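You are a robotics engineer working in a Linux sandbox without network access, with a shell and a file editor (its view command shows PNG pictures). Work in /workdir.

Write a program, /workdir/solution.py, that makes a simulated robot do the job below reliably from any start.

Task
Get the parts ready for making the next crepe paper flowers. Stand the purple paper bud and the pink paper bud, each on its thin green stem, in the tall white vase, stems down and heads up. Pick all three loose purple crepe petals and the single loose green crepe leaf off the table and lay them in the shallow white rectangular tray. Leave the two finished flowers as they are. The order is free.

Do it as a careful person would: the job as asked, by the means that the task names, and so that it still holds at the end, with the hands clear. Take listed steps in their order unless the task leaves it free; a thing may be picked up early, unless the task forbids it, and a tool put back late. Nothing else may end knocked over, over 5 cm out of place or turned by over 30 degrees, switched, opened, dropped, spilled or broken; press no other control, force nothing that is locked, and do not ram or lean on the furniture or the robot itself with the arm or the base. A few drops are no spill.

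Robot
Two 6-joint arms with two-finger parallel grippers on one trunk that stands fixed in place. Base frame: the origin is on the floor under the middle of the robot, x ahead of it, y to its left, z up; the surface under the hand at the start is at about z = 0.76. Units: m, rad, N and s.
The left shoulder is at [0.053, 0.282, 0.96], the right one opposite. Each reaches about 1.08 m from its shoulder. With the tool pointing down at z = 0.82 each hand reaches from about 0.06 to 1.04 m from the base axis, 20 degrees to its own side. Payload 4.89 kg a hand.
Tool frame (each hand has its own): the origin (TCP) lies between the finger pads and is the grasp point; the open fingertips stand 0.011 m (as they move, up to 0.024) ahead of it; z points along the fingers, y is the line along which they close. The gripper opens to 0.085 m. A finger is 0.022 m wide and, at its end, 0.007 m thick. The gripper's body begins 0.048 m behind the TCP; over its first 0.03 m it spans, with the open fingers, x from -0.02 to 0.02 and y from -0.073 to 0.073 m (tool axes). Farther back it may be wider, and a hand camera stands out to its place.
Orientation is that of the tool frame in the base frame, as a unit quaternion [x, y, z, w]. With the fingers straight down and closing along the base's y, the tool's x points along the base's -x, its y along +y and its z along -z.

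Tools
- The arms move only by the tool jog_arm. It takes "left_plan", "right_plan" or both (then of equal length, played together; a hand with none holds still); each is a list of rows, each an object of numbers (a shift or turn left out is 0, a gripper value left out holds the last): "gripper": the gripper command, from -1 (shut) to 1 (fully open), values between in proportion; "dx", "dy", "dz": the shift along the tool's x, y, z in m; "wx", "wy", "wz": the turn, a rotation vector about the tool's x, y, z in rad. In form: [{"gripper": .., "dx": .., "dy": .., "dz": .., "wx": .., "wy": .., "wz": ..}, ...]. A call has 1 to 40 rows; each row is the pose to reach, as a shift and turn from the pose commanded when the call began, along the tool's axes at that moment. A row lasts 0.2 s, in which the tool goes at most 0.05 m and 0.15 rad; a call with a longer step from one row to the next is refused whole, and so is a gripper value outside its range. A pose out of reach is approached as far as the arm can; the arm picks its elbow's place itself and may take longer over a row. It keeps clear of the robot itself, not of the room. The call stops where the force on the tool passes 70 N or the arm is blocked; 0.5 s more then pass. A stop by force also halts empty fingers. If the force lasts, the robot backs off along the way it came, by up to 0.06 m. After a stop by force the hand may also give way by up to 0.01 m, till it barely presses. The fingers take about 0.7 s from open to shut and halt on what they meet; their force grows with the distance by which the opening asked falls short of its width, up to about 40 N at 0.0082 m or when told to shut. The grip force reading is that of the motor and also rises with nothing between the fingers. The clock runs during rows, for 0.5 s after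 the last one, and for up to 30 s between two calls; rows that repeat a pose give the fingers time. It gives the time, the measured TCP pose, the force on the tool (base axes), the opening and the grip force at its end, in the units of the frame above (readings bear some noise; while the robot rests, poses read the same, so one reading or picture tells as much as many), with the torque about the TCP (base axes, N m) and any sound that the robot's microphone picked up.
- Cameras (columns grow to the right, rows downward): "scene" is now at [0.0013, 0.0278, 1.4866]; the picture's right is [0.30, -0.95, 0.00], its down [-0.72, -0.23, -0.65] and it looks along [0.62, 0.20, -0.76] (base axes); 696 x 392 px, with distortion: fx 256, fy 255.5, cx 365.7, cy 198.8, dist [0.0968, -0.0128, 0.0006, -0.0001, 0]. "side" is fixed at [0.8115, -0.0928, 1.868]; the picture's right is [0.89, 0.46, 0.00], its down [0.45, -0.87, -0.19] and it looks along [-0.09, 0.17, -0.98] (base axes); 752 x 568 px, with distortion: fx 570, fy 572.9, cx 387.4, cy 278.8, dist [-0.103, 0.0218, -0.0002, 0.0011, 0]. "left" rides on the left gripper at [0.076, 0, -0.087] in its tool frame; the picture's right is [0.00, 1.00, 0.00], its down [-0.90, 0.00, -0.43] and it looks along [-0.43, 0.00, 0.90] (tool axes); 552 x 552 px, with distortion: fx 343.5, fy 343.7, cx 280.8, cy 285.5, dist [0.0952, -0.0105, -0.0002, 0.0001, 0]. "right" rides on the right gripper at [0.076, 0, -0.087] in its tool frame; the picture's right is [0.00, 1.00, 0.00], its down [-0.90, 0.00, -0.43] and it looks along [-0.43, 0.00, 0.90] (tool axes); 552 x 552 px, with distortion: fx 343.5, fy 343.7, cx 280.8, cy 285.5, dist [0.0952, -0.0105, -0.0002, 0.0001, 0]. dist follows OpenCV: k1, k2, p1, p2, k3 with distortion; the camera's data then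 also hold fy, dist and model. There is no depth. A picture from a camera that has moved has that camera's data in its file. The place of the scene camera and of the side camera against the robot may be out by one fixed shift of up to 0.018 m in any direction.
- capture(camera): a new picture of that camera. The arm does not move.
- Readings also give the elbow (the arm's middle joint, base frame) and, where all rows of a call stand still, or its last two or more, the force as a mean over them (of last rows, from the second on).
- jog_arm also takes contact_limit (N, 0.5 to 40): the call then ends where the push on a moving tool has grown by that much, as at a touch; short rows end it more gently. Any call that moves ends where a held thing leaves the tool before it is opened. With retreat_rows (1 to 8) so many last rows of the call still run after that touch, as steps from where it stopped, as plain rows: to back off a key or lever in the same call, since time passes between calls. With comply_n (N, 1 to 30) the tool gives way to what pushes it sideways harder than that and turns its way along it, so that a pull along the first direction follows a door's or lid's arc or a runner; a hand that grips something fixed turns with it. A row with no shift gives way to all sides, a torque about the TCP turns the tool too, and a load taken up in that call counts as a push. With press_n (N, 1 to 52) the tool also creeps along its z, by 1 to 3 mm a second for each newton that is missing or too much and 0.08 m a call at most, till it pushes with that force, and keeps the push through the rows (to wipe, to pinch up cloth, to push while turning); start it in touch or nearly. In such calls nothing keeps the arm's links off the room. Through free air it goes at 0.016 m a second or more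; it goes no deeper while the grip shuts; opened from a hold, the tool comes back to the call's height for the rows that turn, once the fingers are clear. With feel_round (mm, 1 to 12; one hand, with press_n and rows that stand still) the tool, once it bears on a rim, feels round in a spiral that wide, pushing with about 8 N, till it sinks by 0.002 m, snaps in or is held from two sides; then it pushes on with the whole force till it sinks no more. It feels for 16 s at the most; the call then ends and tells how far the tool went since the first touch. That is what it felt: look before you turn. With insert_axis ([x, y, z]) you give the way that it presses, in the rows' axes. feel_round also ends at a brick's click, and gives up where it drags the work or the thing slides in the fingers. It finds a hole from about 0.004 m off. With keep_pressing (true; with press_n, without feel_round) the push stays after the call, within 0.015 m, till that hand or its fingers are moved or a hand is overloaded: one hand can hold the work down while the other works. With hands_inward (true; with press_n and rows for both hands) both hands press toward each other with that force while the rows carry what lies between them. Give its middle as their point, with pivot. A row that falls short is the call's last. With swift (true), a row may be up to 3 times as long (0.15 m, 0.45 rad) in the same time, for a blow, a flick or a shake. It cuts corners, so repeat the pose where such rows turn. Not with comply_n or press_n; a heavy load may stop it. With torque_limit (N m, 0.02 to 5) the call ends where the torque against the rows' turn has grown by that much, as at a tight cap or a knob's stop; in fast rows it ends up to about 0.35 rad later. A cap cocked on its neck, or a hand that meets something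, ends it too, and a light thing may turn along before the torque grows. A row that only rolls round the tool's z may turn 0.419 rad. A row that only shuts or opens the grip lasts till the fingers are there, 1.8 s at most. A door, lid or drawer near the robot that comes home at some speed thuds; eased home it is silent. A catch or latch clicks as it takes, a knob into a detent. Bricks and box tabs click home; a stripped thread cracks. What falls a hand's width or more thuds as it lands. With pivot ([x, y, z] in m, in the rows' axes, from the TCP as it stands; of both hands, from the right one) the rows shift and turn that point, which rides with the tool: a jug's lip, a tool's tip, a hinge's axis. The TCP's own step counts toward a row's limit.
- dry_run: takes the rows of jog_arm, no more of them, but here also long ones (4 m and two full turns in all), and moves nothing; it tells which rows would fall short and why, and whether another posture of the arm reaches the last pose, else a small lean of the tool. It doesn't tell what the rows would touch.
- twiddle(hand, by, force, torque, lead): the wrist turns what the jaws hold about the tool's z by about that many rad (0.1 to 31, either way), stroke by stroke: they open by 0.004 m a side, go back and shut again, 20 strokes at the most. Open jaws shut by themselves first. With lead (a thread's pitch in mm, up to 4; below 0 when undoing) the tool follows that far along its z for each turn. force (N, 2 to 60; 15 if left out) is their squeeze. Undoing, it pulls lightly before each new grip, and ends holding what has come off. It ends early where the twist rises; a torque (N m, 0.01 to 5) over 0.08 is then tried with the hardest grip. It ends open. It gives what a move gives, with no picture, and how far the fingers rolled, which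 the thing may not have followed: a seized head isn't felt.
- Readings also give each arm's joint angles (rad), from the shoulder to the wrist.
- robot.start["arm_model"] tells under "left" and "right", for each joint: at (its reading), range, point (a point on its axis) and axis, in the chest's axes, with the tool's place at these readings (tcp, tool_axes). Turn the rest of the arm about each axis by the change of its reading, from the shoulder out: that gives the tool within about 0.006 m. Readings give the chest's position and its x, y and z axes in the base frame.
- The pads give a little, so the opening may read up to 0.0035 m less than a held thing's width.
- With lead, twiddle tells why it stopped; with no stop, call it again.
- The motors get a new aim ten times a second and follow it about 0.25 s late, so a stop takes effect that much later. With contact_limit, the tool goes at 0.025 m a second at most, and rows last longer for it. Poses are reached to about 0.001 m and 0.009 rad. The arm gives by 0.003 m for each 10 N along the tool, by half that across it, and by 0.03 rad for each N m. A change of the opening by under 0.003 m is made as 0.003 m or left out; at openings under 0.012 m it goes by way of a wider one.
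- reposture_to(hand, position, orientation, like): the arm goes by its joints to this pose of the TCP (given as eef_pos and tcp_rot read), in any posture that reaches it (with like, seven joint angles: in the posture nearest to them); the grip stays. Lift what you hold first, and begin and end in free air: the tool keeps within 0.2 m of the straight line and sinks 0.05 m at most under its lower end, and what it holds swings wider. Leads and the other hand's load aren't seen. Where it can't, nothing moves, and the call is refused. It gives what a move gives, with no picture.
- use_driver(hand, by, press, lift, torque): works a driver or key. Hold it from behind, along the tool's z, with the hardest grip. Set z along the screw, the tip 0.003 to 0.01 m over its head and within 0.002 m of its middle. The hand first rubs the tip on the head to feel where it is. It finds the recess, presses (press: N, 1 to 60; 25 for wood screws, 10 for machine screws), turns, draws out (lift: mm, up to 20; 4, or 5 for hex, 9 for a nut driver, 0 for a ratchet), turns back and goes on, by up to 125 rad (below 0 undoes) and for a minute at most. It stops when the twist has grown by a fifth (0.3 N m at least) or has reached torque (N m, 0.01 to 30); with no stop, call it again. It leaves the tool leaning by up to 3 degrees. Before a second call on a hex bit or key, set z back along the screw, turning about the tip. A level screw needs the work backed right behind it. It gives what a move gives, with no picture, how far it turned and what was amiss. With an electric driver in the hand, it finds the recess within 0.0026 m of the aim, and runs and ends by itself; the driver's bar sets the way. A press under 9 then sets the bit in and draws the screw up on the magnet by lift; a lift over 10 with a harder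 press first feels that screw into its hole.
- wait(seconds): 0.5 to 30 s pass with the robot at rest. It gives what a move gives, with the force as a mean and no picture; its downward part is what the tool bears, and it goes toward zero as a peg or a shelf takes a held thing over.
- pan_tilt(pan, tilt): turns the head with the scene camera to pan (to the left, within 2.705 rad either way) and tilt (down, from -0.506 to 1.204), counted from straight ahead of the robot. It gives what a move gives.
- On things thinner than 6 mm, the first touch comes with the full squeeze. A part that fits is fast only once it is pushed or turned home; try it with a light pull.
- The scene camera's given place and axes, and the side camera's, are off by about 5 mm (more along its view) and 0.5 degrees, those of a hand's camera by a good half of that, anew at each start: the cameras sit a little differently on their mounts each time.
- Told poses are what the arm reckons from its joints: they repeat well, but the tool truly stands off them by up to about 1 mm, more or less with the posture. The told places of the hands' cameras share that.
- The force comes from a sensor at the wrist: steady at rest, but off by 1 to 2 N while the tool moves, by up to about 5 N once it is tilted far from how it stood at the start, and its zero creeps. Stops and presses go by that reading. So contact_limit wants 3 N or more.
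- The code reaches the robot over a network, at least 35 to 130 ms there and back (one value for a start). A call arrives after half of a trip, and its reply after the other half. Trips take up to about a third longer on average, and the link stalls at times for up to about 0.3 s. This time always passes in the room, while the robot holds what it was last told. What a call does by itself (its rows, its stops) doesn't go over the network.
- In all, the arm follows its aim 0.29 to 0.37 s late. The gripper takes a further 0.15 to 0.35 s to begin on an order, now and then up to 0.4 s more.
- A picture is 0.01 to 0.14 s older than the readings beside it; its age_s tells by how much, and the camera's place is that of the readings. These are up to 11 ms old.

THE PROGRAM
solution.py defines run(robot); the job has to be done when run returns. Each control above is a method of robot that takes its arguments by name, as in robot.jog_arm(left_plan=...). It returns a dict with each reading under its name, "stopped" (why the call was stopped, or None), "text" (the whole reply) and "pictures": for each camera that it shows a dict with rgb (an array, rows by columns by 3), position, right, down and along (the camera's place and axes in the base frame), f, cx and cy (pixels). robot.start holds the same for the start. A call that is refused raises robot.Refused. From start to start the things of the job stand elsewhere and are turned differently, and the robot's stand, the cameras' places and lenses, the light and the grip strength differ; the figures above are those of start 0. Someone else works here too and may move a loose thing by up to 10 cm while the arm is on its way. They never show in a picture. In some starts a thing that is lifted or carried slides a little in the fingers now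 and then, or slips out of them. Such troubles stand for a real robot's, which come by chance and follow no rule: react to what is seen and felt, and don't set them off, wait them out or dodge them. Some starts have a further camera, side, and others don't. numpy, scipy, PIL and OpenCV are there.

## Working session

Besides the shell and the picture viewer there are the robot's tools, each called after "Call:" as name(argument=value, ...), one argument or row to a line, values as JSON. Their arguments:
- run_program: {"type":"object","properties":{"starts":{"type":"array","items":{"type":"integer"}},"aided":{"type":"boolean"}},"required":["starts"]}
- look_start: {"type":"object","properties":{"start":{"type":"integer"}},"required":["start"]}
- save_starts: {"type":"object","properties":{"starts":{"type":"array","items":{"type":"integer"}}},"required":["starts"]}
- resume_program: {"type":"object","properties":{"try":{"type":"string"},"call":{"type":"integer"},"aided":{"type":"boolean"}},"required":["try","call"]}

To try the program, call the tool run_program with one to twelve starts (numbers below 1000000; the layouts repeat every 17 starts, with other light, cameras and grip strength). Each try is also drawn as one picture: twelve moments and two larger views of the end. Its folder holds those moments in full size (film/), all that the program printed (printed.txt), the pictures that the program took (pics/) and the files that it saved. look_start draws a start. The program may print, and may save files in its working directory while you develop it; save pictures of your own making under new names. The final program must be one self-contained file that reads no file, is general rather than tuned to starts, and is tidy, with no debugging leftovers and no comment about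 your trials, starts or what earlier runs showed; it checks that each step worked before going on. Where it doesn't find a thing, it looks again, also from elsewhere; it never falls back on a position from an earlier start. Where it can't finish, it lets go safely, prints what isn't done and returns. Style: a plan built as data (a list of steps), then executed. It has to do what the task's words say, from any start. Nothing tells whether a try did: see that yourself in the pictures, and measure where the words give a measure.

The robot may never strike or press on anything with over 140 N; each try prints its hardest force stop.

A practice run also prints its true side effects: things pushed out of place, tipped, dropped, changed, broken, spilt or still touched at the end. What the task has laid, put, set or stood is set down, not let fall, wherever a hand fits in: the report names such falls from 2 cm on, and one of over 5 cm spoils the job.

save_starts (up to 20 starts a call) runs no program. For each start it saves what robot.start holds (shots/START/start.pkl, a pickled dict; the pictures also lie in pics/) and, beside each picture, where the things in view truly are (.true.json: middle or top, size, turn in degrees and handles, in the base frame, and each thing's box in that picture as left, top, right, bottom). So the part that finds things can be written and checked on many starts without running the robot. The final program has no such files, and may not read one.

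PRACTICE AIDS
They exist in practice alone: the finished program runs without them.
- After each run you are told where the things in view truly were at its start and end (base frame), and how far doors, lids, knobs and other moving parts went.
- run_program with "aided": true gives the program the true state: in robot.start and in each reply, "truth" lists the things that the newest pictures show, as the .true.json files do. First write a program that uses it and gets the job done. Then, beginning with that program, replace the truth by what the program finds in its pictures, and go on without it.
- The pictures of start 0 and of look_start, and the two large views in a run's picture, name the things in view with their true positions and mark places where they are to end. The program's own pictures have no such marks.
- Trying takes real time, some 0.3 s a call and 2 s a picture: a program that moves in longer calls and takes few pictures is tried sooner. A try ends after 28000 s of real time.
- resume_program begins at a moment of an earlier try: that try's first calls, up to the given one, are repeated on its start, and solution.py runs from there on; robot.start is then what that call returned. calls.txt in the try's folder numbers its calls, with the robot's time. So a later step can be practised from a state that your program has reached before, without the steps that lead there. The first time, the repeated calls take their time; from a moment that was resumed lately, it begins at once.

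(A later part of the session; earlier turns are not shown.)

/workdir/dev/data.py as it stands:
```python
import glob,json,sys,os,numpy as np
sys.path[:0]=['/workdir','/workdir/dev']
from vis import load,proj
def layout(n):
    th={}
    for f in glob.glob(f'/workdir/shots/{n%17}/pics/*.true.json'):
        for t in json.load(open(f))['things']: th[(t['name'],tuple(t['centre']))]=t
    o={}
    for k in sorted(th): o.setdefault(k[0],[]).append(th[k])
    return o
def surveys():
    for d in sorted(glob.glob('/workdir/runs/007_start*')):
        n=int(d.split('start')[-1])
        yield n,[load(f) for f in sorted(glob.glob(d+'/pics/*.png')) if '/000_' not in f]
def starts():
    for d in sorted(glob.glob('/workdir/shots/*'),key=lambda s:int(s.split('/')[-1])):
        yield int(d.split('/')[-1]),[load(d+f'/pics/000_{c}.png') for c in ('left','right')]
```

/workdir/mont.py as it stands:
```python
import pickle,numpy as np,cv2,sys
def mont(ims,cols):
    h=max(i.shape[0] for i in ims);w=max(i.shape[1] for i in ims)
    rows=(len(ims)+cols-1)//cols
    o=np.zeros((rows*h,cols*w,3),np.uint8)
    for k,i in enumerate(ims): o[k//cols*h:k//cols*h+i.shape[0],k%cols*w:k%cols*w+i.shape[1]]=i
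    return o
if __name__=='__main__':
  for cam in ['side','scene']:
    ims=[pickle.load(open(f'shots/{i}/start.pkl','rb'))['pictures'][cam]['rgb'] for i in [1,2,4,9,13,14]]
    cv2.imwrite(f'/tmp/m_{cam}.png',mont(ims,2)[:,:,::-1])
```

```bash
cd /workdir; cat src/d_job.py
```

```text
# ---------------------------------------------------------------- choosing grasps

def on_table(point, x, z, opening):
    """The tool pose whose fingertips just touch the table, with the fingers' line through a point."""
    tool = pose(point, x, z)
    tips = grid([-FINGER_HALF, FINGER_HALF], either_way(opening / 2 + FINGER_THICKNESS), [finger_reach(opening)])
    return backed_off(tool, (placed(tool, tips)[:, 2].min() - TABLE) / tool[2, 2])


def plan_pinch(rig, hand, kind, piece, clutter, deeper=0.0, need=0.004):
    """The pose in which upright fingers stand astride an end of a piece; None if there is no room."""
    poses, costs = [], []
    for (rank, (end, bite)), turn in product(enumerate(PAPERS[kind].bites.items()), either_way(0, 0.12, 0.25)):
        inward = end * piece.axis
        x = turned(inward, UP, turn)
        pinch = end_of(piece, inward) + (bite + deeper) * inward
        poses.append(on_table(pinch - FINGER_HALF * x, x, -UP, AROUND_TIP))
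        costs.append(5 * abs(turn) + 2 * rank)
    k = cheapest(np.array(costs), rig.room_to_approach(hand, np.array(poses), AROUND_TIP, clutter), need)
    return None if k is None else poses[k]


def moved_by(piece, shift):
    return piece._replace(middle=piece.middle + shift, outline=piece.outline + shift)


def plan_slide(rig, hand, kind, piece, clutter):
    """Where the fingertips bear on a piece, and the shift that takes it to where it can be pinched."""
    def room_at(poses):
        return rig.room_to_approach(hand, poses, FINGERS_TOGETHER, clutter)

    def edge_room(shift):
        return clutter.room(balls(piece.outline + shift, 0.004))

    offsets = [0.22 * size * way for size, way in ((piece.width, np.cross(UP, piece.axis)), (piece.length, piece.axis))]
    poses, costs = [], []
    for offset, turn, lean in product([0 * UP, *offsets, *np.negative(offsets)], compass(12), either_way(0, 0.2, 0.4)):
        x = turned(piece.axis, UP, turn)
        spot = piece.middle + offset + np.sign(lean) * FINGER_HALF * x
        poses.append(on_table(spot, x, np.tan(lean) * x - UP, FINGERS_TOGETHER))
        costs.append(15 * norm(offset) + 1.5 * abs(lean))
    poses = np.array(poses)
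    costs, at_start = np.array(costs) + 0.1 * rig.twist(hand, poses), room_at(poses)
    for far in (0.04, 0.06, 0.08, 0.11):
        options = []
        for shift in far * heading(compass(16)):
            if max(np.mean(edge_room(part * shift) < 0) for part in (0.33, 0.66, 1)) > np.mean(edge_room(0) < 0):
                continue
            if plan_pinch(rig, hand, kind, moved_by(piece, shift), clutter, need=0.014) is None:
                continue
            halfway = rig.room(hand, shifted(poses, shift / 2), FINGERS_TOGETHER, clutter, alone=True)
            room = np.min([at_start, halfway, room_at(shifted(poses, shift))], axis=0)
            k = cheapest(costs, room, 0.002)
            if k is not None:
                gain = 60 * min(room[k], 0.014) + 10 * min(edge_room(shift).min(), 0.05)
                options.append((costs[k] - gain, poses[k], shift))
        if options:
            return min(options, key=lambda option: option[0])[1:]
    raise Failed("there is no room to take the piece or to slide it clear")


def plan_laying(rig, hand, tray, count):
    """The pose in which the held piece rests in the tray, beside so many others of its kind."""
    kind, swing = rig.loads[hand]
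    paper = PAPERS[kind]
    spot = tray.middle + paper.shifts[count % len(paper.shifts)] * heading(tray.yaw)
    leans = np.vstack([np.zeros(3), 0.22 * heading(compass(4))])
    poses, costs = [], []
    for (rank, turn), flip, lean in product(enumerate(paper.turns), (0, np.pi), leans):
        axis, x = heading(tray.yaw + turn + flip), heading(tray.yaw + turn + flip + swing)
        pinch = spot - (paper.middle - FINGER_HALF) * axis
        poses.append(shifted(on_table(pinch - FINGER_HALF * x, x, lean - UP, 0.0), (TRAY_FLOOR + 0.004) * UP))
        costs.append(abs(np.cos(turn) - np.cos(paper.turns[0])) + 0.05 * rank + 6 * norm(lean))
    poses = np.array(poses)
    turning = angle_between(poses[:, :3, 0], rig.pose(hand)[:3, 0])
    room = rig.room_to_approach(hand, poses, OFF_TIP)
    k = cheapest(np.array(costs) + 0.1 * rig.twist(hand, poses) + 0.2 * turning, room, 0.005)
    if k is None:
        raise Failed("there is no room for the hand at the tray")
    return poses[k]


def plan_way_in(rig, hand, hover):
    """The pose beside the tray from which a piece is carried in, so low that it cannot fall far."""
    starts = shifted(np.repeat(hover[None], 12, axis=0), 0.15 * heading(compass(12)))
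    room = np.min([rig.room(hand, poses) for poses in (starts, backed_off(starts, APPROACH), (starts + hover) / 2)], axis=0)
    k = cheapest(10 * span(origin(starts) - origin(rig.pose(hand))), room, 0.012)
    return hover if k is None else starts[k]


def plan_stem_grasp(rig, bud, clutter):
    """The hand to take a bud, and the pose in which its fingertips stand astride the stem, the camera toward its end.

    The other hand has to reach the vase. Leaning fingers close higher up, so the stem must lie high enough there.
    """
    choices = grid([0.118, 0.1, 0.08, 0.06], either_way(0, 0.09, 0.18, 0.225, 0.27, 0.32), either_way(0, 0.25))
    axis = unit(level(bud.axis))
    poses = np.array([on_table(on_bud(bud, along), -axis, turned(np.tan(pitch) * axis - UP, axis, roll), AROUND_STEM)
                      for along, roll, pitch in choices])
    tip_height = (AROUND_STEM / 2 + FINGER_THICKNESS) * np.abs(np.sin(choices[:, 1]))
    under_stem = on_bud(bud, choices[:, 0])[:, 2] - TABLE - tip_height
    costs = np.abs(choices - choices[0]) @ [10, 4, 5] + 600 * np.maximum(0.004 - under_stem, 0)
    hands = [hand for hand in HANDS if plan_insertion(rig, OTHER[hand], HIGH_GRIP)] or HANDS
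    costs = [costs + 2 * span(middle_of(bud) - rig.arms[hand].base) for hand in hands]
    room = [rig.room_to_approach(hand, poses, AROUND_STEM, clutter) for hand in hands]
    k = cheapest(np.ravel(costs), np.ravel(room), 0.004)
    if k is None:
        raise Failed("neither hand gets at the stem")
    return hands[k // len(poses)], poses[k % len(poses)]


def grip_at(along, pitch, depth):
    """A bud in the tool frame, held at this point of its stem by fingers that slant toward the stem's end."""
    axis = -np.array([np.cos(pitch), 0.0, np.sin(pitch)])
    return Bud(depth * UP - along * axis, axis)


LOW_GRIP, HIGH_GRIP = grip_at(0.11, 0.0, 0.012), grip_at(0.17, np.pi / 4, 0.016)


def held_at(grip):
    """How far from the end of its stem a bud passes between the fingers."""
    return -grip.end[0] / grip.axis[0]


def holding(grip, bud, facing):
    """The tool pose that holds a bud so, with the fingers pointing this way round its stem."""
    return pose(bud.end, facing, bud.axis) @ np.linalg.inv(pose(grip.end, UP, grip.axis))


def grip_seen(tool, bud):
    """A bud in the frame of the tool that holds it, midway between the fingers."""
    end, axis = bud_in(np.linalg.inv(tool), bud)
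    return Bud(end * [1, 0, 1], unit(axis * [1, 0, 1]))


def plan_handover(rig, giver, new_grip):
    """The pose in which one hand offers its bud upright, and the way that the other hand faces to take it."""
    taker, grip = OTHER[giver], rig.loads[giver].grip
    places = grid([0.62, 0.55, 0.69], either_way(0, 0.08, 0.16), TABLE + np.array([0.29, 0.25, 0.34]))
    facings = {hand: heading(-SIDE[hand] * 0.96) for hand in HANDS}
    offers = holding(grip, Bud(places, UP), facings[giver])
    takes = holding(new_grip, Bud(places, UP), facings[taker])
    room = np.min([rig.room(hand, backed_off(poses, back), WIDE, slack=0.05, alone=True)
                   for hand, poses in ((giver, offers), (taker, takes)) for back in (0, 0.13)], axis=0)
    nearest = np.minimum(span(places - rig.scene.vase), span(places - rig.scene.tray.middle))
    k = cheapest(2 * norm(places - places[0]) - 5 * np.minimum(nearest, 0.18), room, 0.02)
    if k is None:
        raise Failed("there is no room to pass the bud from hand to hand")
    return offers[k], facings[taker]


def sunk_in_vase(grip, vase, facing, side):
    """The bud leaning a little to one side, as deep in the vase as the fingers' room in the mouth allows."""
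    axis = unit(UP + 0.04 * facing + 0.07 * side * np.cross(UP, facing))
    mouth = vase + VASE_HEIGHT * UP
    depths, aheads = grid(VASE_HEIGHT - VASE_FLOOR - np.arange(0.002, 0.12, 0.002), np.arange(0, 0.009, 0.001)).T
    ends = mouth + np.outer(aheads, facing) - np.outer(depths, axis)
    rim = placed(np.linalg.inv(holding(grip, Bud(ends, axis), facing)), mouth + VASE_MOUTH * heading(compass(72)))
    rim[..., :2] = np.abs(rim[..., :2])
    room = norm(np.maximum(rim - [FINGER_HALF, OFF_STEM / 2 + FINGER_THICKNESS, FINGER_REACH], 0)).min(axis=1)
    return Bud(ends[np.argmax(depths + 10 * np.minimum(room, 0.0045) + 0.1 * np.minimum(room, 0.01))], axis)


def over_vase(bud, depth):
    """A bud that stands in the vase, drawn out along its stem till its end is so far below the rim."""
    return Bud(on_bud(bud, (TABLE + VASE_HEIGHT - depth - bud.end[2]) / bud.axis[2]), bud.axis)


def side_views(facing, side):
    """Lines of sight across a held bud, the best one first."""
    turns, slopes, distances = grid(1.5 + np.array(either_way(*np.arange(24) * 0.13)), (0.7, 0.5, 0.95, 1.3), (0.5, 0.42, 0.34)).T
    sights = unit(heading(bearing(facing) - side * turns) - np.outer(slopes, UP))
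    return (distances[:, None] * sights)[np.abs(sights @ np.cross(UP, facing)) > 0.5]


def plan_insertion(rig, hand, grip):
    """The way to face and the side to lean to, away from a bud that is in the vase already; None if out of reach."""
    scene, options = rig.scene, []
    straight = bearing(scene.vase - rig.arms[hand].base)
    for turn, side in product(either_way(0, 0.25, 0.5, 0.75, 1.0), (1, -1)):
        facing = heading(straight + turn)
        bud = sunk_in_vase(grip, scene.vase, facing, side)
        low, high = holding(grip, bud, facing), holding(grip, over_vase(bud, -0.025), facing)
        stand_off = shifted(high, -0.14 * facing)
        links, reached = rig.arms[hand].links(np.array([low, backed_off(low, APPROACH), high, stand_off]))
        if not reached.all() or scene.room(links).min() < 0.02:
            continue
        own = np.vstack([hand_balls(OFF_STEM), load_balls(Load("purple bud", grip))])
        own = np.vstack([balls_in(tool, own) for tool in (low, shifted(low, 0.04 * UP))])
        gap = min([np.min(norm(own[:, :3] - scene.vase - head) - own[:, 3]) - HEAD_RADIUS
                   for head in scene.heads.values()] + [0.008])
        options.append((abs(turn + 0.3 * SIDE[hand]) - 80 * gap, facing, side))
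    return min(options, key=lambda option: option[0])[1:] if options else None


# ---------------------------------------------------------------- the job

class Job:
    """The steps of the plan. Each looks before it acts, checks what it did, and raises Failed if that is amiss."""

    def __init__(self, robot):
        self.scene = Scene()
        self.rig = Rig(robot, self.scene)
        self.laid, self.covered = Counter(), Counter()
        self.troubles = []
        self.surveyed = False

    # Finding things

    def survey(self, wanted=None):
        """Look over the table, and from further places till the vase, the tray and a wanted thing are found."""
        scene, rig = self.scene, self.rig
        pictures = [rig.look_down(hand, np.array([[x, y, TABLE]]), 0.55) for hand, x, y in SURVEY]
        scene.read(pictures)
        for hand, x, y in SEARCH:
            if scene.vase is not None and scene.tray is not None and (wanted is None or scene.loose[wanted]):
                break
            rig.park(OTHER[hand])
            pictures.append(rig.look_down(hand, np.array([[x, y, TABLE]]), 0.48))
            scene.read(pictures)
        if scene.vase is None or scene.tray is None:
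            raise Failed("the vase and the tray are not both to be seen")
        self.surveyed = True

    def true_up_camera(self, hand):
        """Find how far a camera sits off its told place: the tray seems to shift when the hand turns round."""
        if self.scene.tray is None:
            self.survey()
        self.surveyed = False
        self.rig.park(OTHER[hand])
        middles, axes = [], []
        for roll in (-1.5, 1.5):
            self.look_at_tray(hand, 0.36, [roll])
            middles.append(self.scene.tray.middle[:2])
            axes.append(self.rig.pose(hand)[:2, :2])
        error = np.linalg.solve(axes[0] - axes[1], middles[1] - middles[0])
        if norm(error) > 0.013:
            raise Failed("the tray did not stay in its place")
        self.rig.camera_errors[hand][:2] += error

    def next_loose(self, kind):
        if not (self.surveyed and self.scene.loose[kind]):
            self.survey(kind)
        if not self.scene.loose[kind]:
            raise Missing(f"no loose {kind} is to be seen")
        loose = self.scene.loose[kind]
        thing = loose.pop(int(np.argmin([self.tries_at(thing) for thing in loose])))
        self.troubles.append(middle_of(thing))
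        return thing

    def tries_at(self, thing):
        return sum(span(place - middle_of(thing)) < 0.03 for place in self.troubles)

    def find_again(self, picture, kind, thing, within):
        def distance(found):
            return span(middle_of(found) - middle_of(thing))

        nearest = min(self.scene.loose_in(picture, kind), key=distance, default=None)
        return nearest if nearest is not None and distance(nearest) < within else None

    def look_closer(self, hand, kind, thing):
        """A loose thing as it lies now, and what is round it."""
        targets = outline_of(thing)[::len(outline_of(thing)) // 8]
        picture = self.rig.look_down(hand, targets, 0.38, either_way(0, 1.2, 2.2))
        self.scene.follow_vase(picture)
        thing = self.find_again(picture, kind, thing, MOVED_AT_MOST)
        if thing is None:
            raise Failed(f"the {kind} is no longer where it was")
        own = thing.outline if kind in PAPERS else outline_of(thing)[:, None] + 0.005 * heading(compass(4))
        return thing, Clutter(picture, self.scene.tray, own.reshape(-1, 3))

    def land(self, hand, tool):
        """Bring the fingertips down on the table."""
        self.rig.move(hand, backed_off(tool, 0.016))
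        below = backed_off(tool, -0.008)
        if self.rig.feel(hand, below) > 0.0125 and self.rig.feel(hand, below) > 0.016:
            raise Failed("the fingers met something above the table")

    def lift(self, hand):
        self.rig.move(hand, backed_off(self.rig.pose(hand), APPROACH), pace=0.02)

    # Petals and the leaf

    def lay_in_tray(self, kind):
        piece = self.next_loose(kind)
        hands = sorted(HANDS, key=lambda hand: span(piece.middle - self.rig.arms[hand].base))
        hand = hands[int(self.tries_at(piece) % 3 == 0)]
        self.rig.park(OTHER[hand])
        self.take_piece(hand, kind, piece)
< truncated 18 characters >iece(hand, kind)
        self.check_tray(hand, kind)

    def take_piece(self, hand, kind, piece):
        """Pinch a piece and lift it. The bite is deeper after a miss, and where the piece lies arched."""
        rig, misses = self.rig, self.tries_at(piece) - 1
        for _ in range(LOOKS):
            piece, clutter = self.look_closer(hand, kind, piece)
            deeper = 0.003 * min(misses, 4) + 0.4 * max(0.92 * PAPERS[kind].width - piece.width, 0.0)
            tool, shift = plan_pinch(rig, hand, kind, piece, clutter, deeper), None
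            if tool is None:
                tool, shift = plan_slide(rig, hand, kind, piece, clutter)
            rig.travel(hand, backed_off(tool, APPROACH), AROUND_TIP if shift is None else FINGERS_TOGETHER)
            if not lies_still(rig.see(hand), kind, piece):
                continue
            self.land(hand, tool)
            if shift is None:
                return self.pinch(hand, kind)
            self.slide(hand, shift)
            piece = moved_by(piece, shift)
        raise Failed(f"the {kind} does not come to lie where it can be taken")

    def slide(self, hand, shift):
        start = self.rig.pose(hand)
        self.rig.move(hand, shifted(start, shift), pace=0.01, press_n=PRESS, insert_axis=(-start[2, :3]).tolist())
        self.lift(hand)

    def pinch(self, hand, kind):
        rig = self.rig
        rig.set_jaws(hand, 0.0, stages=2, press_n=PRESS)
        rig.move(hand, backed_off(rig.pose(hand), 0.018), pace=0.0045, contact_limit=SNAG)
        rig.loads[hand] = Load(kind, 0.0)
        self.lift(hand)
        self.check_piece(hand)

    def check_piece(self, hand):
        kind = self.rig.loads[hand].kind
        swing = find_held_piece(self.rig.see(hand), kind, self.rig.pose(hand))
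        if swing is None:
            raise Failed(f"the {kind} is not between the fingers")
        self.rig.loads[hand] = Load(kind, swing)

    def look_at_tray(self, hand, distance=0.42, rolls=(0.0,)):
        picture = self.rig.look_down(hand, tray_rim(self.scene.tray)[0][::4], distance, rolls)
        tray = find_tray([picture], self.scene.tray.middle)
        if tray is None:
            raise Failed("the tray is no longer where it was")
        self.keep_tray(tray)
        self.scene.follow_vase(picture)
        return picture

    def keep_tray(self, tray):
        """Take a new place for the tray, with its ends told apart as before."""
        self.scene.tray = tray._replace(yaw=tray.yaw + np.pi * round((self.scene.tray.yaw - tray.yaw) / np.pi))

    def lay_piece(self, hand, kind):
        rig, scene = self.rig, self.scene
        tool = plan_laying(rig, hand, scene.tray, self.laid[kind])
        for _ in range(LOOKS):
            rig.travel(hand, plan_way_in(rig, hand, backed_off(tool, HOVER)))
            self.check_piece(hand)
            stopped = rig.follow(hand, between(rig.pose(hand), backed_off(tool, HOVER), 0.025))
            picture = rig.see(hand)
            if stopped or find_held_piece(picture, kind, rig.pose(hand)) is None:
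                return self.let_go(hand, OFF_TIP)
            tray = find_tray([picture], scene.tray.middle)
            if tray is None:
                self.look_at_tray(hand)
            else:
                self.keep_tray(tray)
            aimed, tool = tool, plan_laying(rig, hand, scene.tray, self.laid[kind])
            if tray is not None and span(origin(tool) - origin(aimed)) < 0.03 and tool[:3, 0] @ aimed[:3, 0] > 0.96:
                return self.set_down(hand, tool, OFF_TIP)
        raise Failed("the tray does not stay in view")

    def check_tray(self, hand, kind):
        """More of the tray must be covered in the colour of this kind than before."""
        paper, picture = PAPERS[kind], self.look_at_tray(hand)
        floor = self.scene.tray.middle + grid(steps(0.11, 0.002), steps(0.11, 0.002), [2 * TRAY_FLOOR])
        covered = picture.sample(picture.masks[paper.colour], floor[in_tray(self.scene.tray, floor)]).sum() * 0.002 ** 2
        if covered < self.covered[kind] + 0.15 * paper.area:
            raise Failed(f"the {kind} is not to be seen in the tray")
        self.covered[kind] = covered
        self.laid[kind] += 1

    def set_down(self, hand, tool, opening):
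        """Lower a load till it is down or the hand touches, let go, and draw back."""
        rig = self.rig
        rig.move(hand, backed_off(tool, 0.02))
        if rig.feel(hand, tool) > 0.003:
            rig.move(hand, backed_off(rig.pose(hand), 0.003))
        self.let_go(hand, opening)

    def let_go(self, hand, opening):
        self.rig.set_jaws(hand, opening)
        self.rig.loads[hand] = None
        self.lift(hand)

    # Buds

    def stand_in_vase(self, kind):
        rig = self.rig
        hand = self.take_bud(kind, self.next_loose(kind))
        for _ in range(LOOKS):
            hand = self.pass_bud(hand)
            if held_at(rig.loads[hand].grip) > 0.14 and self.insert_bud(hand):
                return self.check_vase(kind)
        raise Failed(f"the {kind} does not stay in a grip that lets it reach the bottom of the vase")

    def take_bud(self, kind, bud):
        """Pick a bud up by its stem. Returns the hand that holds it."""
        rig = self.rig
        hand, _ = plan_stem_grasp(rig, bud, None)
        for _ in range(LOOKS):
            rig.park(OTHER[hand])
            bud, clutter = self.look_closer(hand, kind, bud)
            hand, tool = plan_stem_grasp(rig, bud, clutter)
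            rig.park(OTHER[hand])
            rig.travel(hand, backed_off(tool, APPROACH), WIDE)
            closer = self.find_again(rig.see(hand), kind, bud, 0.012)
            if closer is None:
                continue
            along = held_at(grip_seen(tool, bud))
            tool = shifted(tool, level(on_bud(closer, along) - on_bud(bud, along)))
            rig.set_jaws(hand, AROUND_STEM)
            self.land(hand, tool)
            rig.set_jaws(hand, 0.0)
            rig.loads[hand] = Load(kind, grip_seen(rig.pose(hand), closer))
            self.check_stem(hand)
            self.lift(hand)
            self.check_stem(hand)
            return hand
        raise Failed(f"the {kind} does not stay where it was seen")

    def holds_stem(self, hand):
        return 1.3 * STEM_RADIUS < self.rig.opening(hand) < 5 * STEM_RADIUS

    def check_stem(self, hand):
        if not self.holds_stem(hand):
            raise Failed(f"the {hand} hand has no stem between its fingers")

    def measure_grip(self, hand, picture):
        """The bud in a hand, as the other hand's camera shows it."""
        self.check_stem(hand)
        kind, tool = self.rig.loads[hand].kind, self.rig.pose(hand)
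        for bud in find_buds(picture, kind, origin(tool), tool[:3, 1], 0.1):
            grip = grip_seen(tool, bud)
            if norm(np.cross(grip.end - 0.013 * UP, grip.axis)) < 0.03:
                self.rig.loads[hand] = Load(kind, grip)
                return bud_in(tool, grip)
        raise Failed(f"the {kind} is not to be seen in the {hand} hand")

    def pass_bud(self, giver):
        """Pass the bud on: from low on its stem to just below its head, or back. Returns the hand that holds it."""
        rig, taker = self.rig, OTHER[giver]
        rig.park(taker)
        for _ in range(LOOKS):
            kind, grip = rig.loads[giver]
            new_grip = HIGH_GRIP if held_at(grip) < 0.135 else LOW_GRIP
            offer, facing = plan_handover(rig, giver, new_grip)
            rig.travel(giver, offer)
            rig.travel(taker, backed_off(holding(new_grip, bud_in(offer, grip), facing), 0.13), WIDE)
            bud = self.measure_grip(giver, rig.see(taker))
            take = holding(new_grip, bud, facing)
            if bud.axis[2] > 0.97 and rig.arms[taker].links(take[None])[1][0]:
                break
            rig.park(taker)
        else:
            raise Failed("the bud does not stay upright in the fingers")
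        rig.move(taker, backed_off(take, 0.08), 0.035)
        rig.move(taker, backed_off(take, 0.03))
        if rig.feel(taker, take) > 0.005 and rig.feel(taker, take) > 0.005:
            raise Failed("the hands met before the stem was between the fingers")
        rig.set_jaws(taker, 0.0)
        self.check_stem(taker)
        rig.set_jaws(giver, 0.03)
        rig.loads[giver], rig.loads[taker] = None, Load(kind, new_grip)
        rig.move(giver, backed_off(rig.pose(giver), 0.13))
        self.check_stem(taker)
        return taker

    def insert_bud(self, hand):
        """Lower the held bud into the vase and let go. False if it is held too low on its stem for that."""
        rig, scene, watcher = self.rig, self.scene, OTHER[hand]
        for _ in range(LOOKS):
            rig.park(watcher)
            way = plan_insertion(rig, hand, rig.loads[hand].grip)
            if way is None:
                raise Failed(f"the {hand} hand does not reach over the vase")
            facing, side = way

            def tool_at(depth=None):
                grip = rig.loads[hand].grip
                bud = sunk_in_vase(grip, scene.vase, facing, side)
                return holding(grip, bud if depth is None else over_vase(bud, depth), facing)

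            rig.travel(hand, shifted(tool_at(-0.025), -0.14 * facing))
            from_behind = rig.see(hand)
            if not self.vase_stays([from_behind]):
                continue
            rig.move(hand, tool_at(-0.025))
            head = on_bud(bud_in(rig.pose(hand), rig.loads[hand].grip), HEAD_MIDDLE + steps(0.012, 0.012))
            from_aside = rig.look(watcher, np.vstack([head, scene.vase + 0.1 * UP]),
                                  side_views(facing, SIDE[watcher]), either_way(0, 0.6))
            self.measure_grip(hand, from_aside)
            if not (self.vase_stays([from_aside]) and self.vase_stays([from_behind, from_aside])):
                continue
            if sunk_in_vase(rig.loads[hand].grip, scene.vase, facing, side).end[2] > TABLE + VASE_FLOOR + 0.017:
                return False
            rig.move(hand, tool_at(-0.015))
            left_to_go = rig.feel(hand, tool_at(0.05))
            bud = self.measure_grip(hand, rig.see(watcher))
            if left_to_go > 0.01 or span(over_vase(bud, 0.0).end - scene.vase) > VASE_MOUTH:
                rig.move(hand, tool_at(-0.025))
                continue
            rig.move(hand, tool_at(0.12), pace=0.015)
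            if rig.feel(hand, tool_at()) > 0.008:
                rig.feel(hand, tool_at())
            self.check_stem(hand)
            self.let_go(hand, OFF_STEM)
            rig.set_jaws(hand, WIDE)
            return True
        raise Failed("the stem does not find the mouth of the vase")

    def vase_stays(self, pictures):
        """Find the vase in new pictures. False if it has to be approached anew."""
        before, found = self.scene.vase, find_vase(pictures, self.scene.vase)
        if found is None:
            return len(pictures) == 1
        self.scene.vase = found
        return span(found - before) < 0.02

    def check_vase(self, kind):
        pictures = [self.rig.see(hand) for hand in HANDS]
        for other in (kind, *self.scene.heads):
            head = find_head(pictures, other, self.scene.vase)
            if head is not None:
                self.scene.heads[other] = head
        if kind not in self.scene.heads:
            raise Failed(f"the head of the {kind} is not to be seen over the vase")

    # Trying, and getting clear after a failure

    def attempt(self, step):
        for _ in range(TRIES_PER_STEP):
            try:
                getattr(self, step.action)(step.thing)
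                return True
            except (Failed, self.rig.robot.Refused) as trouble:
                print(f"{step.thing}: {trouble}")
                if isinstance(trouble, Missing):
                    break
                self.surveyed = False
                self.get_clear()
        return False

    def get_clear(self):
        """Set down whatever the hands still hold, and bring them up and away."""
        for action in (self.draw_back, self.put_back, self.rig.park):
            for hand in sorted(HANDS, key=lambda hand: self.rig.loads[hand] is not None):
                try:
                    action(hand)
                except (Failed, self.rig.robot.Refused) as trouble:
                    print(f"{hand} hand: {trouble}")

    def draw_back(self, hand):
        rig, load = self.rig, self.rig.loads[hand]
        if load and load.kind in BUDS and not self.holds_stem(hand):
            rig.loads[hand] = load = None
        if load is None and rig.opening(hand) < OFF_STEM - 0.002:
            rig.set_jaws(hand, OFF_STEM)
        tool = rig.pose(hand)
        if tool[2, 3] < TABLE + APPROACH or (load is None and rig.room(hand, tool[None])[0] < 0.01):
            self.lift(hand)
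        if load and load.kind in PAPERS and find_held_piece(rig.see(hand), load.kind, rig.pose(hand)) is None:
            rig.set_jaws(hand, OFF_TIP)
            rig.loads[hand] = None

    def put_back(self, hand):
        """Lay a load on a bare part of the table."""
        rig, load = self.rig, self.rig.loads[hand]
        if load is None:
            return
        rig.park(OTHER[hand])
        middle = np.array([0.64, 0.1 * SIDE[hand], TABLE])
        clutter = Clutter(rig.look_down(hand, middle[None], 0.56), self.scene.tray)
        choices = grid(steps(0.12, 0.04), steps(0.24, 0.04), compass(8))
        spots, axes = middle + level(choices), heading(choices[:, 2])
        if load.kind in PAPERS:
            poses = pose(spots + (FINGER_REACH + 0.003) * UP, axes, -UP)
        else:
            poses = holding(load.grip, Bud(spots - axes * BUD_LENGTH / 2 + HEAD_RADIUS * UP, axes), -UP)
        room = rig.room_to_approach(hand, poses, WIDE, clutter)
        k = cheapest(3 * span(choices) + 0.2 * rig.twist(hand, poses), room, 0.015)
        if k is None:
            raise Failed(f"there is no bare place for the {load.kind}")
        rig.travel(hand, backed_off(poses[k], APPROACH))
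        self.set_down(hand, poses[k], OFF_TIP)

    def left_to_do(self, failed):
        """The steps that do not hold, by a fresh look at the whole table."""
        try:
            self.survey()
        except (Failed, self.rig.robot.Refused) as trouble:
            print(trouble)
            return failed
        counts = Counter(failed) | Counter({step: len(self.scene.loose[step.thing]) for step in PLAN})
        return list(counts.elements())


def run(robot):
    job, to_do = Job(robot), PLAN
    for step in PREPARATION:
        job.attempt(step)
    for _ in range(ROUNDS):
        to_do = job.left_to_do([step for step in to_do if not job.attempt(step)])
        if not to_do:
            break
    job.get_clear()
    for step in to_do:
        print(f"Not done: {step.action.replace('_', ' ')}: {step.thing}")
    if not to_do:
        print("The petals and the leaf lie in the tray, and both buds stand in the vase.")
```

```bash
cd /workdir; cat runs/023_start177/printed.txt; tail -40 runs/023_start177/log.txt | cut -c1-200; ls runs/023_start177/pics | tail -30; cat dev/log.py; cat dev/rq.py; cat dev/rp.py; cat dev/t_plan.py
```

```text
petal: there is no room to take the piece or to slide it clear
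petal: there is no room to take the piece or to slide it clear
petal: there is no room to take the piece or to slide it clear
petal: there is no room to take the piece or to slide it clear
The petals and the leaf lie in the tray, and both buds stand in the vase.
        truth glue gun [0.863, -0.488, 0.821] {'yaw': -90.0, 'tilt': 1, 'foot_top_z': [0.76, 0.882]}
  = find_vase [ 0.791 -0.156  0.76 ] (0.4s)
  = find_tray Tray(middle=array([0.557, 0.063, 0.76 ]), yaw=np.float64(1.934955592153876)) (0.6s)
  = next_loose Piece([ 0.8849 -0.215 ],84deg,85x45) (1.9s)
   #112 left 11 rows  t 208.6 [0.4188, 0.4993, 1.219] gap 0.0852 F [1.1, -0.7, 0.8] 
>> take_piece [., right, petal, Piece([ 0.8849 -0.215 ],84deg,85x45)]
>> look_closer [., right, petal, Piece([ 0.8849 -0.215 ],84deg,85x45)]
   #113 right 18 rows  t 213.0 [0.8398, -0.1767, 1.0435] gap 0.0852 F [-0.6, -0.2, 0.7] 
   #114 capture right
        truth paper bud [0.934, 0.126, 0.767] {'yaw': -88.0, 'tilt': 2, 'foot_top_z': [0.752, 0.782]}
        truth tall vase [0.791, -0.155, 0.855] {'yaw': 172.0, 'tilt': 0, 'foot_top_z': [0.76, 0.95]}
        truth paper bud [0.975, 0.131, 0.767] {'yaw': -91.0, 'tilt': 2, 'foot_top_z': [0.752, 0.782]}
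        truth crepe petal [0.887, -0.214, 0.761] {'lies_open': 1.0}
        truth petal tray [0.555, 0.065, 0.771] {'yaw': 111.0, 'tilt': 0, 'foot_top_z': [0.76, 0.782]}
        truth crepe petal [0.547, 0.108, 0.771] {'lies_open': 0.94}
        truth crepe petal [0.571, 0.042, 0.771] {'lies_open': 0.98}
        truth crepe leaf [0.65, -0.25, 0.762] {'lies_open': 1.0}
        truth pink paper flower [1.075, -0.261, 0.792] {'yaw': -90.0, 'tilt': 0, 'foot_top_z': [0.759, 0.824]}
        truth magenta paper flower [1.056, -0.324, 0.793] {'yaw': -90.0, 'tilt': 0, 'foot_top_z': [0.759, 0.826]}
        truth glue gun switch [0.823, -0.472, 0.797] {}
        truth glue gun [0.863, -0.488, 0.821] {'yaw': -90.0, 'tilt': 1, 'foot_top_z': [0.76, 0.882]}
        truth glue gun trigger [0.88, -0.488, 0.795] {}
        truth crumpled paper scrap [1.117, -0.081, 0.772] {'yaw': 10.0, 'tilt': 0, 'foot_top_z': [0.764, 0.78]}
        truth crumpled paper scrap [1.135, -0.109, 0.772] {'yaw': -90.0, 'tilt': 0, 'foot_top_z': [0.764, 0.781]}
        truth scrap dish [1.135, -0.09, 0.78] {'yaw': -90.0, 'tilt': 0, 'foot_top_z': [0.76, 0.801]}
  = find_vase [ 0.793 -0.156  0.76 ] (0.1s)
  = look_closer [Piece([ 0.8874 -0.2133],84deg,86x44), .] (0.2s)
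!! FAILED Failed('there is no room to take the piece or to slide it clear')
>> get_clear [.]
>> draw_back [., left]
>> draw_back [., right]
>> put_back [., left]
>> put_back [., right]
   #115 right 19 rows  t 218.2 [0.4195, -0.4997, 1.2197] gap 0.0852 F [0.0, -0.2, -0.1] 
  = attempt False (8.5s)
>> get_clear [.]
>> draw_back [., left]
>> draw_back [., right]
>> put_back [., left]
>> put_back [., right]
099_left.json
099_left.png
101_right.json
101_right.png
103_left.json
103_left.png
106_right.json
106_right.png
110_right.json
110_right.png
113_left.json
113_left.png
116_right.json
116_right.png
118_left.json
118_left.png
120_right.json
120_right.png
124_left.json
124_left.png
129_left.json
129_left.png
131_right.json
131_right.png
133_left.json
133_left.png
135_right.json
135_right.png
139_right.json
139_right.png


# ---- dev logging
import functools, time, traceback
np.set_printoptions(precision=4, suppress=True, linewidth=200)
_LOG = []
_N = [0]
def _log(*a):
    if not _LOG: _LOG.append(open('log.txt', 'w'))
    print(*a, file=_LOG[0], flush=True)
def _short(v):
    if isinstance(v, Piece): return f'Piece({v.middle[:2]},{np.degrees(bearing(v.axis)):.0f}deg,{v.length*1000:.0f}x{v.width*1000:.0f})'
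    if isinstance(v, Bud): return f'Bud({v.end},{v.axis})'
    if isinstance(v, np.ndarray) and v.shape == (4, 4): return f'Pose({v[:3,3]},x{v[:3,0].round(2)},z{v[:3,2].round(2)})'
    if isinstance(v, (tuple, list)) and not isinstance(v, Tray): return '[' + ', '.join(_short(x) for x in v[:6]) + ']'
    if isinstance(v, (Picture, Clutter, Rig, Job, Scene)): return '.'
    if isinstance(v, np.ndarray) and v.size > 9: return f'arr{v.shape}'
    return str(v)
def _wrap(f, name, pre):
    @functools.wraps(f)
    def g(*a, **k):
        if pre: _log('>>', name, _short(a))
        t = time.process_time()
        r = f(*a, **k)
        if not pre or r is not None: _log('  =', name, _short(r), '(%.1fs)' % (time.process_time() - t))
        return r
    return g
for _n in ('plan_squeeze_', 'plan_slide', 'plan_laying', 'plan_stem_grasp', 'plan_handover', 'plan_insertion', 'find_vase', 'find_tray', 'find_head', 'find_held_piece', 'plan_x'):
    if _n in globals(): globals()[_n] = _wrap(globals()[_n], _n, False)
for _n, _f in list(vars(Job).items()):
    if callable(_f) and not _n.startswith('_') and _n not in ('holds_stem', 'check_stem', 'keep_tray', 'tries_at', 'find_again'): setattr(Job, _n, _wrap(_f, _n, True))
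class _Spy:
    def __init__(s, r): s.r = r; s.start = r.start; s.Refused = r.Refused
    def __getattr__(s, name):
        def call(**k):
            _N[0] += 1
            try: r = getattr(s.r, name)(**k)
            except s.Refused as e: _log('   REFUSED', e); raise
            if name == 'capture':
                _log('   #%d capture' % _N[0], k['camera'])
                for t in r.get('truth', []): _log('        truth', t['name'], t['centre'], {q: t[q] for q in ('yaw', 'tilt', 'lies_open', 'foot_top_z') if q in t})
            else:
                for h in HANDS:
                    if h + '_plan' in k: _log('   #%d' % _N[0], h, len(k[h + '_plan']), 'rows', {q: v for q, v in k.items() if 'plan' not in q and q != 'insert_axis'} or '', 't', r['t'], r[h + '_eef_pos'], 'gap', r[h + '_finger_gap'], 'F', r[h + '_contact_force'], (r['stopped'] or '')[:150])
            if 'sound' in r and r['sound']: _log('      sound', r['sound'])
            return r
        return call
_run = run
class _Abort(Exception): pass
_F = [0]
_gc = Job.get_clear
def _get_clear(self):
    import sys
    e = sys.exc_info()[1]
    if e is not None:
        _log('!! FAILED', repr(e)); _F[0] += 1
        if _F[0] > _MAXF: raise _Abort()
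    _gc(self)
Job.get_clear = _get_clear
_MAXF = 5
_tu = Job.true_up_camera
def _true_up(self, hand):
    _tu(self, hand); _log('  camera error', hand, self.rig.camera_errors[hand])
Job.true_up_camera = _true_up
_ct = Job.check_tray
def _check_tray(self, hand, kind):
    _ct(self, hand, kind); _log('  covered', {k: round(v / PAPERS[k].area, 2) for k, v in self.covered.items()})
Job.check_tray = _check_tray
def run(robot):
    try: _run(_Spy(robot))
    except _Abort: print('ABORT')
"""rq.py cols scale RUN:call,call ... -> montage"""
import sys,cv2
sys.path[:0]=['/workdir','/workdir/dev']
import rp
from mont import mont
ims=[]; sc=float(sys.argv[2])
for a in sys.argv[3:]:
    r,cs=a.split(':'); F=rp.files('/workdir/runs/'+r)
    for c in cs.split(','):
        c=int(c)
        while c not in F: c-=1
        i=cv2.resize(cv2.imread(F[c][0]),None,fx=sc,fy=sc,interpolation=cv2.INTER_AREA)
        cv2.putText(i,f'{r} #{c}',(3,14),0,0.5,(0,255,255),1); ims.append(i)
cv2.imwrite('/tmp/m.png',mont(ims,int(sys.argv[1])))
"""rp.py RUN cols scale calls... -> montage of the pictures of those logged calls"""
import sys,glob,re,os,cv2,numpy as np
sys.path[:0]=['/workdir','/workdir/dev']
from vis import load
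def rundir(r):
    return r if os.path.isdir(r) else sorted(glob.glob('/workdir/runs/'+r+'*'))[0]
def files(r):
    d=rundir(r)
    fs=sorted((f for f in glob.glob(d+'/pics/*.png') if '/000_' not in f),key=lambda f:int(os.path.basename(f).split('_')[0]))
    out={};gap={'left':.085,'right':.085};k=0
    for l in open(d+'/log.txt'):
        m=re.match(r'\s+#(\d+) (left|right) .* gap ([\d.]+)',l)
        if m: gap[m[2]]=float(m[3])
        m=re.match(r'\s+#(\d+) capture (\w+)',l)
        if m and k<len(fs): out[int(m[1])]=(fs[k],gap[m[2]]); k+=1
    return out
def picture(S,r,c):
    f,g=files(r)[c]; d=load(f); p=S.Picture(d,g,np.zeros((0,4))); p.rgb=d['rgb']; return p
if __name__=='__main__':
    from mont import mont
    F=files(sys.argv[1]); sc=float(sys.argv[3]); ims=[]
    for c in sys.argv[4:]:
        i=cv2.resize(cv2.imread(F[int(c)][0]),None,fx=sc,fy=sc,interpolation=cv2.INTER_AREA)
        cv2.putText(i,c+' '+os.path.basename(F[int(c)][0])[:-4],(3,14),0,0.5,(0,255,255),1); ims.append(i)
    cv2.imwrite('/tmp/m.png',mont(ims,int(sys.argv[2])))
import sys,time,pickle; sys.path[:0]=['/workdir/dev']
from data import *; import sol as S
from scipy.spatial.transform import Rotation as R
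np.set_printoptions(precision=3,suppress=True,linewidth=200)
class Fake:
    def __init__(s,n):
        s.start=pickle.load(open(f'/workdir/shots/{n}/start.pkl','rb')); s.r={k:v for k,v in s.start.items() if k!='pictures'}; s.t=0
    def jog_arm(s,**k):
        for h in S.HANDS:
            if h+'_plan' in k:
                rows=k[h+'_plan']; l=rows[-1]; A=R.from_quat(s.r[h+'_tcp_rot']); s.t+=0.2*len(rows)+.5
                s.r[h+'_eef_pos']=np.array(s.r[h+'_eef_pos'])+A.apply([l.get(q,0) for q in('dx','dy','dz')]); s.r[h+'_tcp_rot']=(A*R.from_rotvec([l.get(q,0) for q in('wx','wy','wz')])).as_quat()
                if 'gripper' in l: s.r[h+'_finger_gap']=max((l['gripper']+1)/2*.085,.0048)
        return s.r
if __name__=='__main__':
  for n in range(17):
    L=layout(n); f=Fake(n); job=S.Job(f); rig,sc=job.rig,job.scene; rig.reading=f.r; rig.see=lambda h:None
    out=[]
    try:
        for h,x,y in S.SURVEY: rig.look_down(h,np.array([[x,y,.76]]),.55)
        sc.vase=S.at_height(np.array(L['tall vase'][0]['centre']),.76); T=L['petal tray'][0]; sc.tray=S.Tray(S.at_height(np.array(T['centre']),.76),np.radians(T['yaw']))
        for kind,T in zip(S.BUDS,L['paper bud']):
            ax=S.heading(np.radians(T['yaw']))+0.04*S.UP; bud=S.Bud(np.array(T['centre'])-ax*.1235,ax); t0=f.t
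            rig.park('right'); rig.look_down("left",S.outline_of(bud),.38,S.either_way(0,1.2,2.2)); H,tool=S.plan_stem_grasp(rig,bud,None); rig.park(S.OTHER[H])
            rig.travel(H,S.backed_off(tool,S.APPROACH)); rig.set_jaws(H,0); rig.loads[H]=S.Load(kind,S.grip_seen(tool,bud)); out.append(f'{H} z{tool[0,2]:.2f} at{S.held_at(rig.loads[H].grip):.3f}')
            job.measure_grip=lambda h,p:S.bud_in(rig.pose(h),rig.loads[h].grip); job.vase_stays=lambda p:True
            h=job.pass_bud(H); way=S.plan_insertion(rig,h,S.HIGH_GRIP); b=S.sunk_in_vase(S.HIGH_GRIP,sc.vase,*way)
            ok=job.insert_bud(h); out.append(f'{ok} face{np.degrees(S.bearing(way[0])):.0f} end{b.end[2]:.3f} inc{abs(rig.pose(S.OTHER[h])[:3,2]@np.cross(S.UP,way[0])):.2f} t{f.t-t0:.0f} |')
            sc.heads[kind]=S.unit(S.level(b.axis))*.028+.222*S.UP
    except S.Failed as e: out.append(e)
    print(n,*out)
```

```bash
cd /workdir; cat dev/x_foot.py; grep -n "capture\|FAILED\|look_closer\|plan_slide" runs/023_start177/log.txt | tail -50 | cut -c1-160; python dev/rq.py 2 1.0 023_start177:114,108,100,92
```

```text
import random
PLAN = PLAN[1:4]
_p = Job.pinch
def _pinch(self, hand, kind):
    rig = self.rig
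    z0 = rig.pose(hand)
    try: _p(self, hand, kind)
    finally:
        near = origin(rig.pose(hand))
        T = [t for t in rig.robot.capture(camera=hand)['truth'] if t['name'] == 'crepe ' + kind]
        t = min(T, key=lambda t: norm(np.array(t['centre']) - near))
        loc = placed(np.linalg.inv(rig.pose(hand)), np.array([t['centre']]))[0]
        _log('FOOT', _B, f"#{_N[0]} at{origin(z0)[:2].round(3)} x{z0[:2,0].round(1)} c{(loc*1000).round().astype(int)} o{t['lies_open']} g{rig.opening(hand)*1000:.1f}")
Job.pinch = _pinch
_B = PAPERS['petal'].bites[FOOT] = random.SystemRandom().choice([0.003, 0.005])
Job.left_to_do = lambda self, failed: []
119:   #22 capture left
130:   #25 capture right
140:   #27 capture left
150:   #29 capture right
165:>> look_closer [., left, petal, Piece([0.8186 0.155 ],-176deg,90x47)]
167:   #32 capture left
182:  = look_closer [Piece([0.8142 0.1566],-175deg,90x46), .] (0.2s)
184:   #34 capture left
210:   #40 capture left
227:   #41 capture left
249:   #44 capture left
265:   #46 capture left
287:   #52 capture left
306:>> look_closer [., left, petal, Piece([0.7202 0.0298],170deg,89x47)]
308:   #54 capture left
319:  = look_closer [Piece([0.7185 0.0326],170deg,89x46), .] (0.2s)
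321:   #56 capture left
344:   #62 capture left
358:   #63 capture left
377:   #66 capture left
393:   #68 capture left
416:   #74 capture left
436:>> look_closer [., right, petal, Piece([ 0.8849 -0.2156],84deg,84x45)]
438:   #77 capture right
456:  = look_closer [Piece([ 0.8871 -0.2142],84deg,86x44), .] (0.2s)
457:!! FAILED Failed('there is no room to take the piece or to slide it clear')
468:   #80 capture left
478:   #82 capture right
488:   #84 capture left
498:   #86 capture right
513:>> look_closer [., right, petal, Piece([ 0.8844 -0.2152],83deg,83x44)]
515:   #89 capture right
533:  = look_closer [Piece([ 0.8873 -0.2136],84deg,86x44), .] (0.2s)
534:!! FAILED Failed('there is no room to take the piece or to slide it clear')
545:   #92 capture left
555:   #94 capture right
565:   #96 capture left
575:   #98 capture right
590:>> look_closer [., left, petal, Piece([ 0.8848 -0.216 ],84deg,84x44)]
592:   #101 capture left
610:  = look_closer [Piece([ 0.8883 -0.2131],84deg,89x45), .] (0.2s)
611:!! FAILED Failed('there is no room to take the piece or to slide it clear')
623:   #105 capture left
633:   #107 capture right
643:   #109 capture left
653:   #111 capture right
668:>> look_closer [., right, petal, Piece([ 0.8849 -0.215 ],84deg,85x45)]
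670:   #114 capture right
688:  = look_closer [Piece([ 0.8874 -0.2133],84deg,86x44), .] (0.2s)
689:!! FAILED Failed('there is no room to take the piece or to slide it clear')
```

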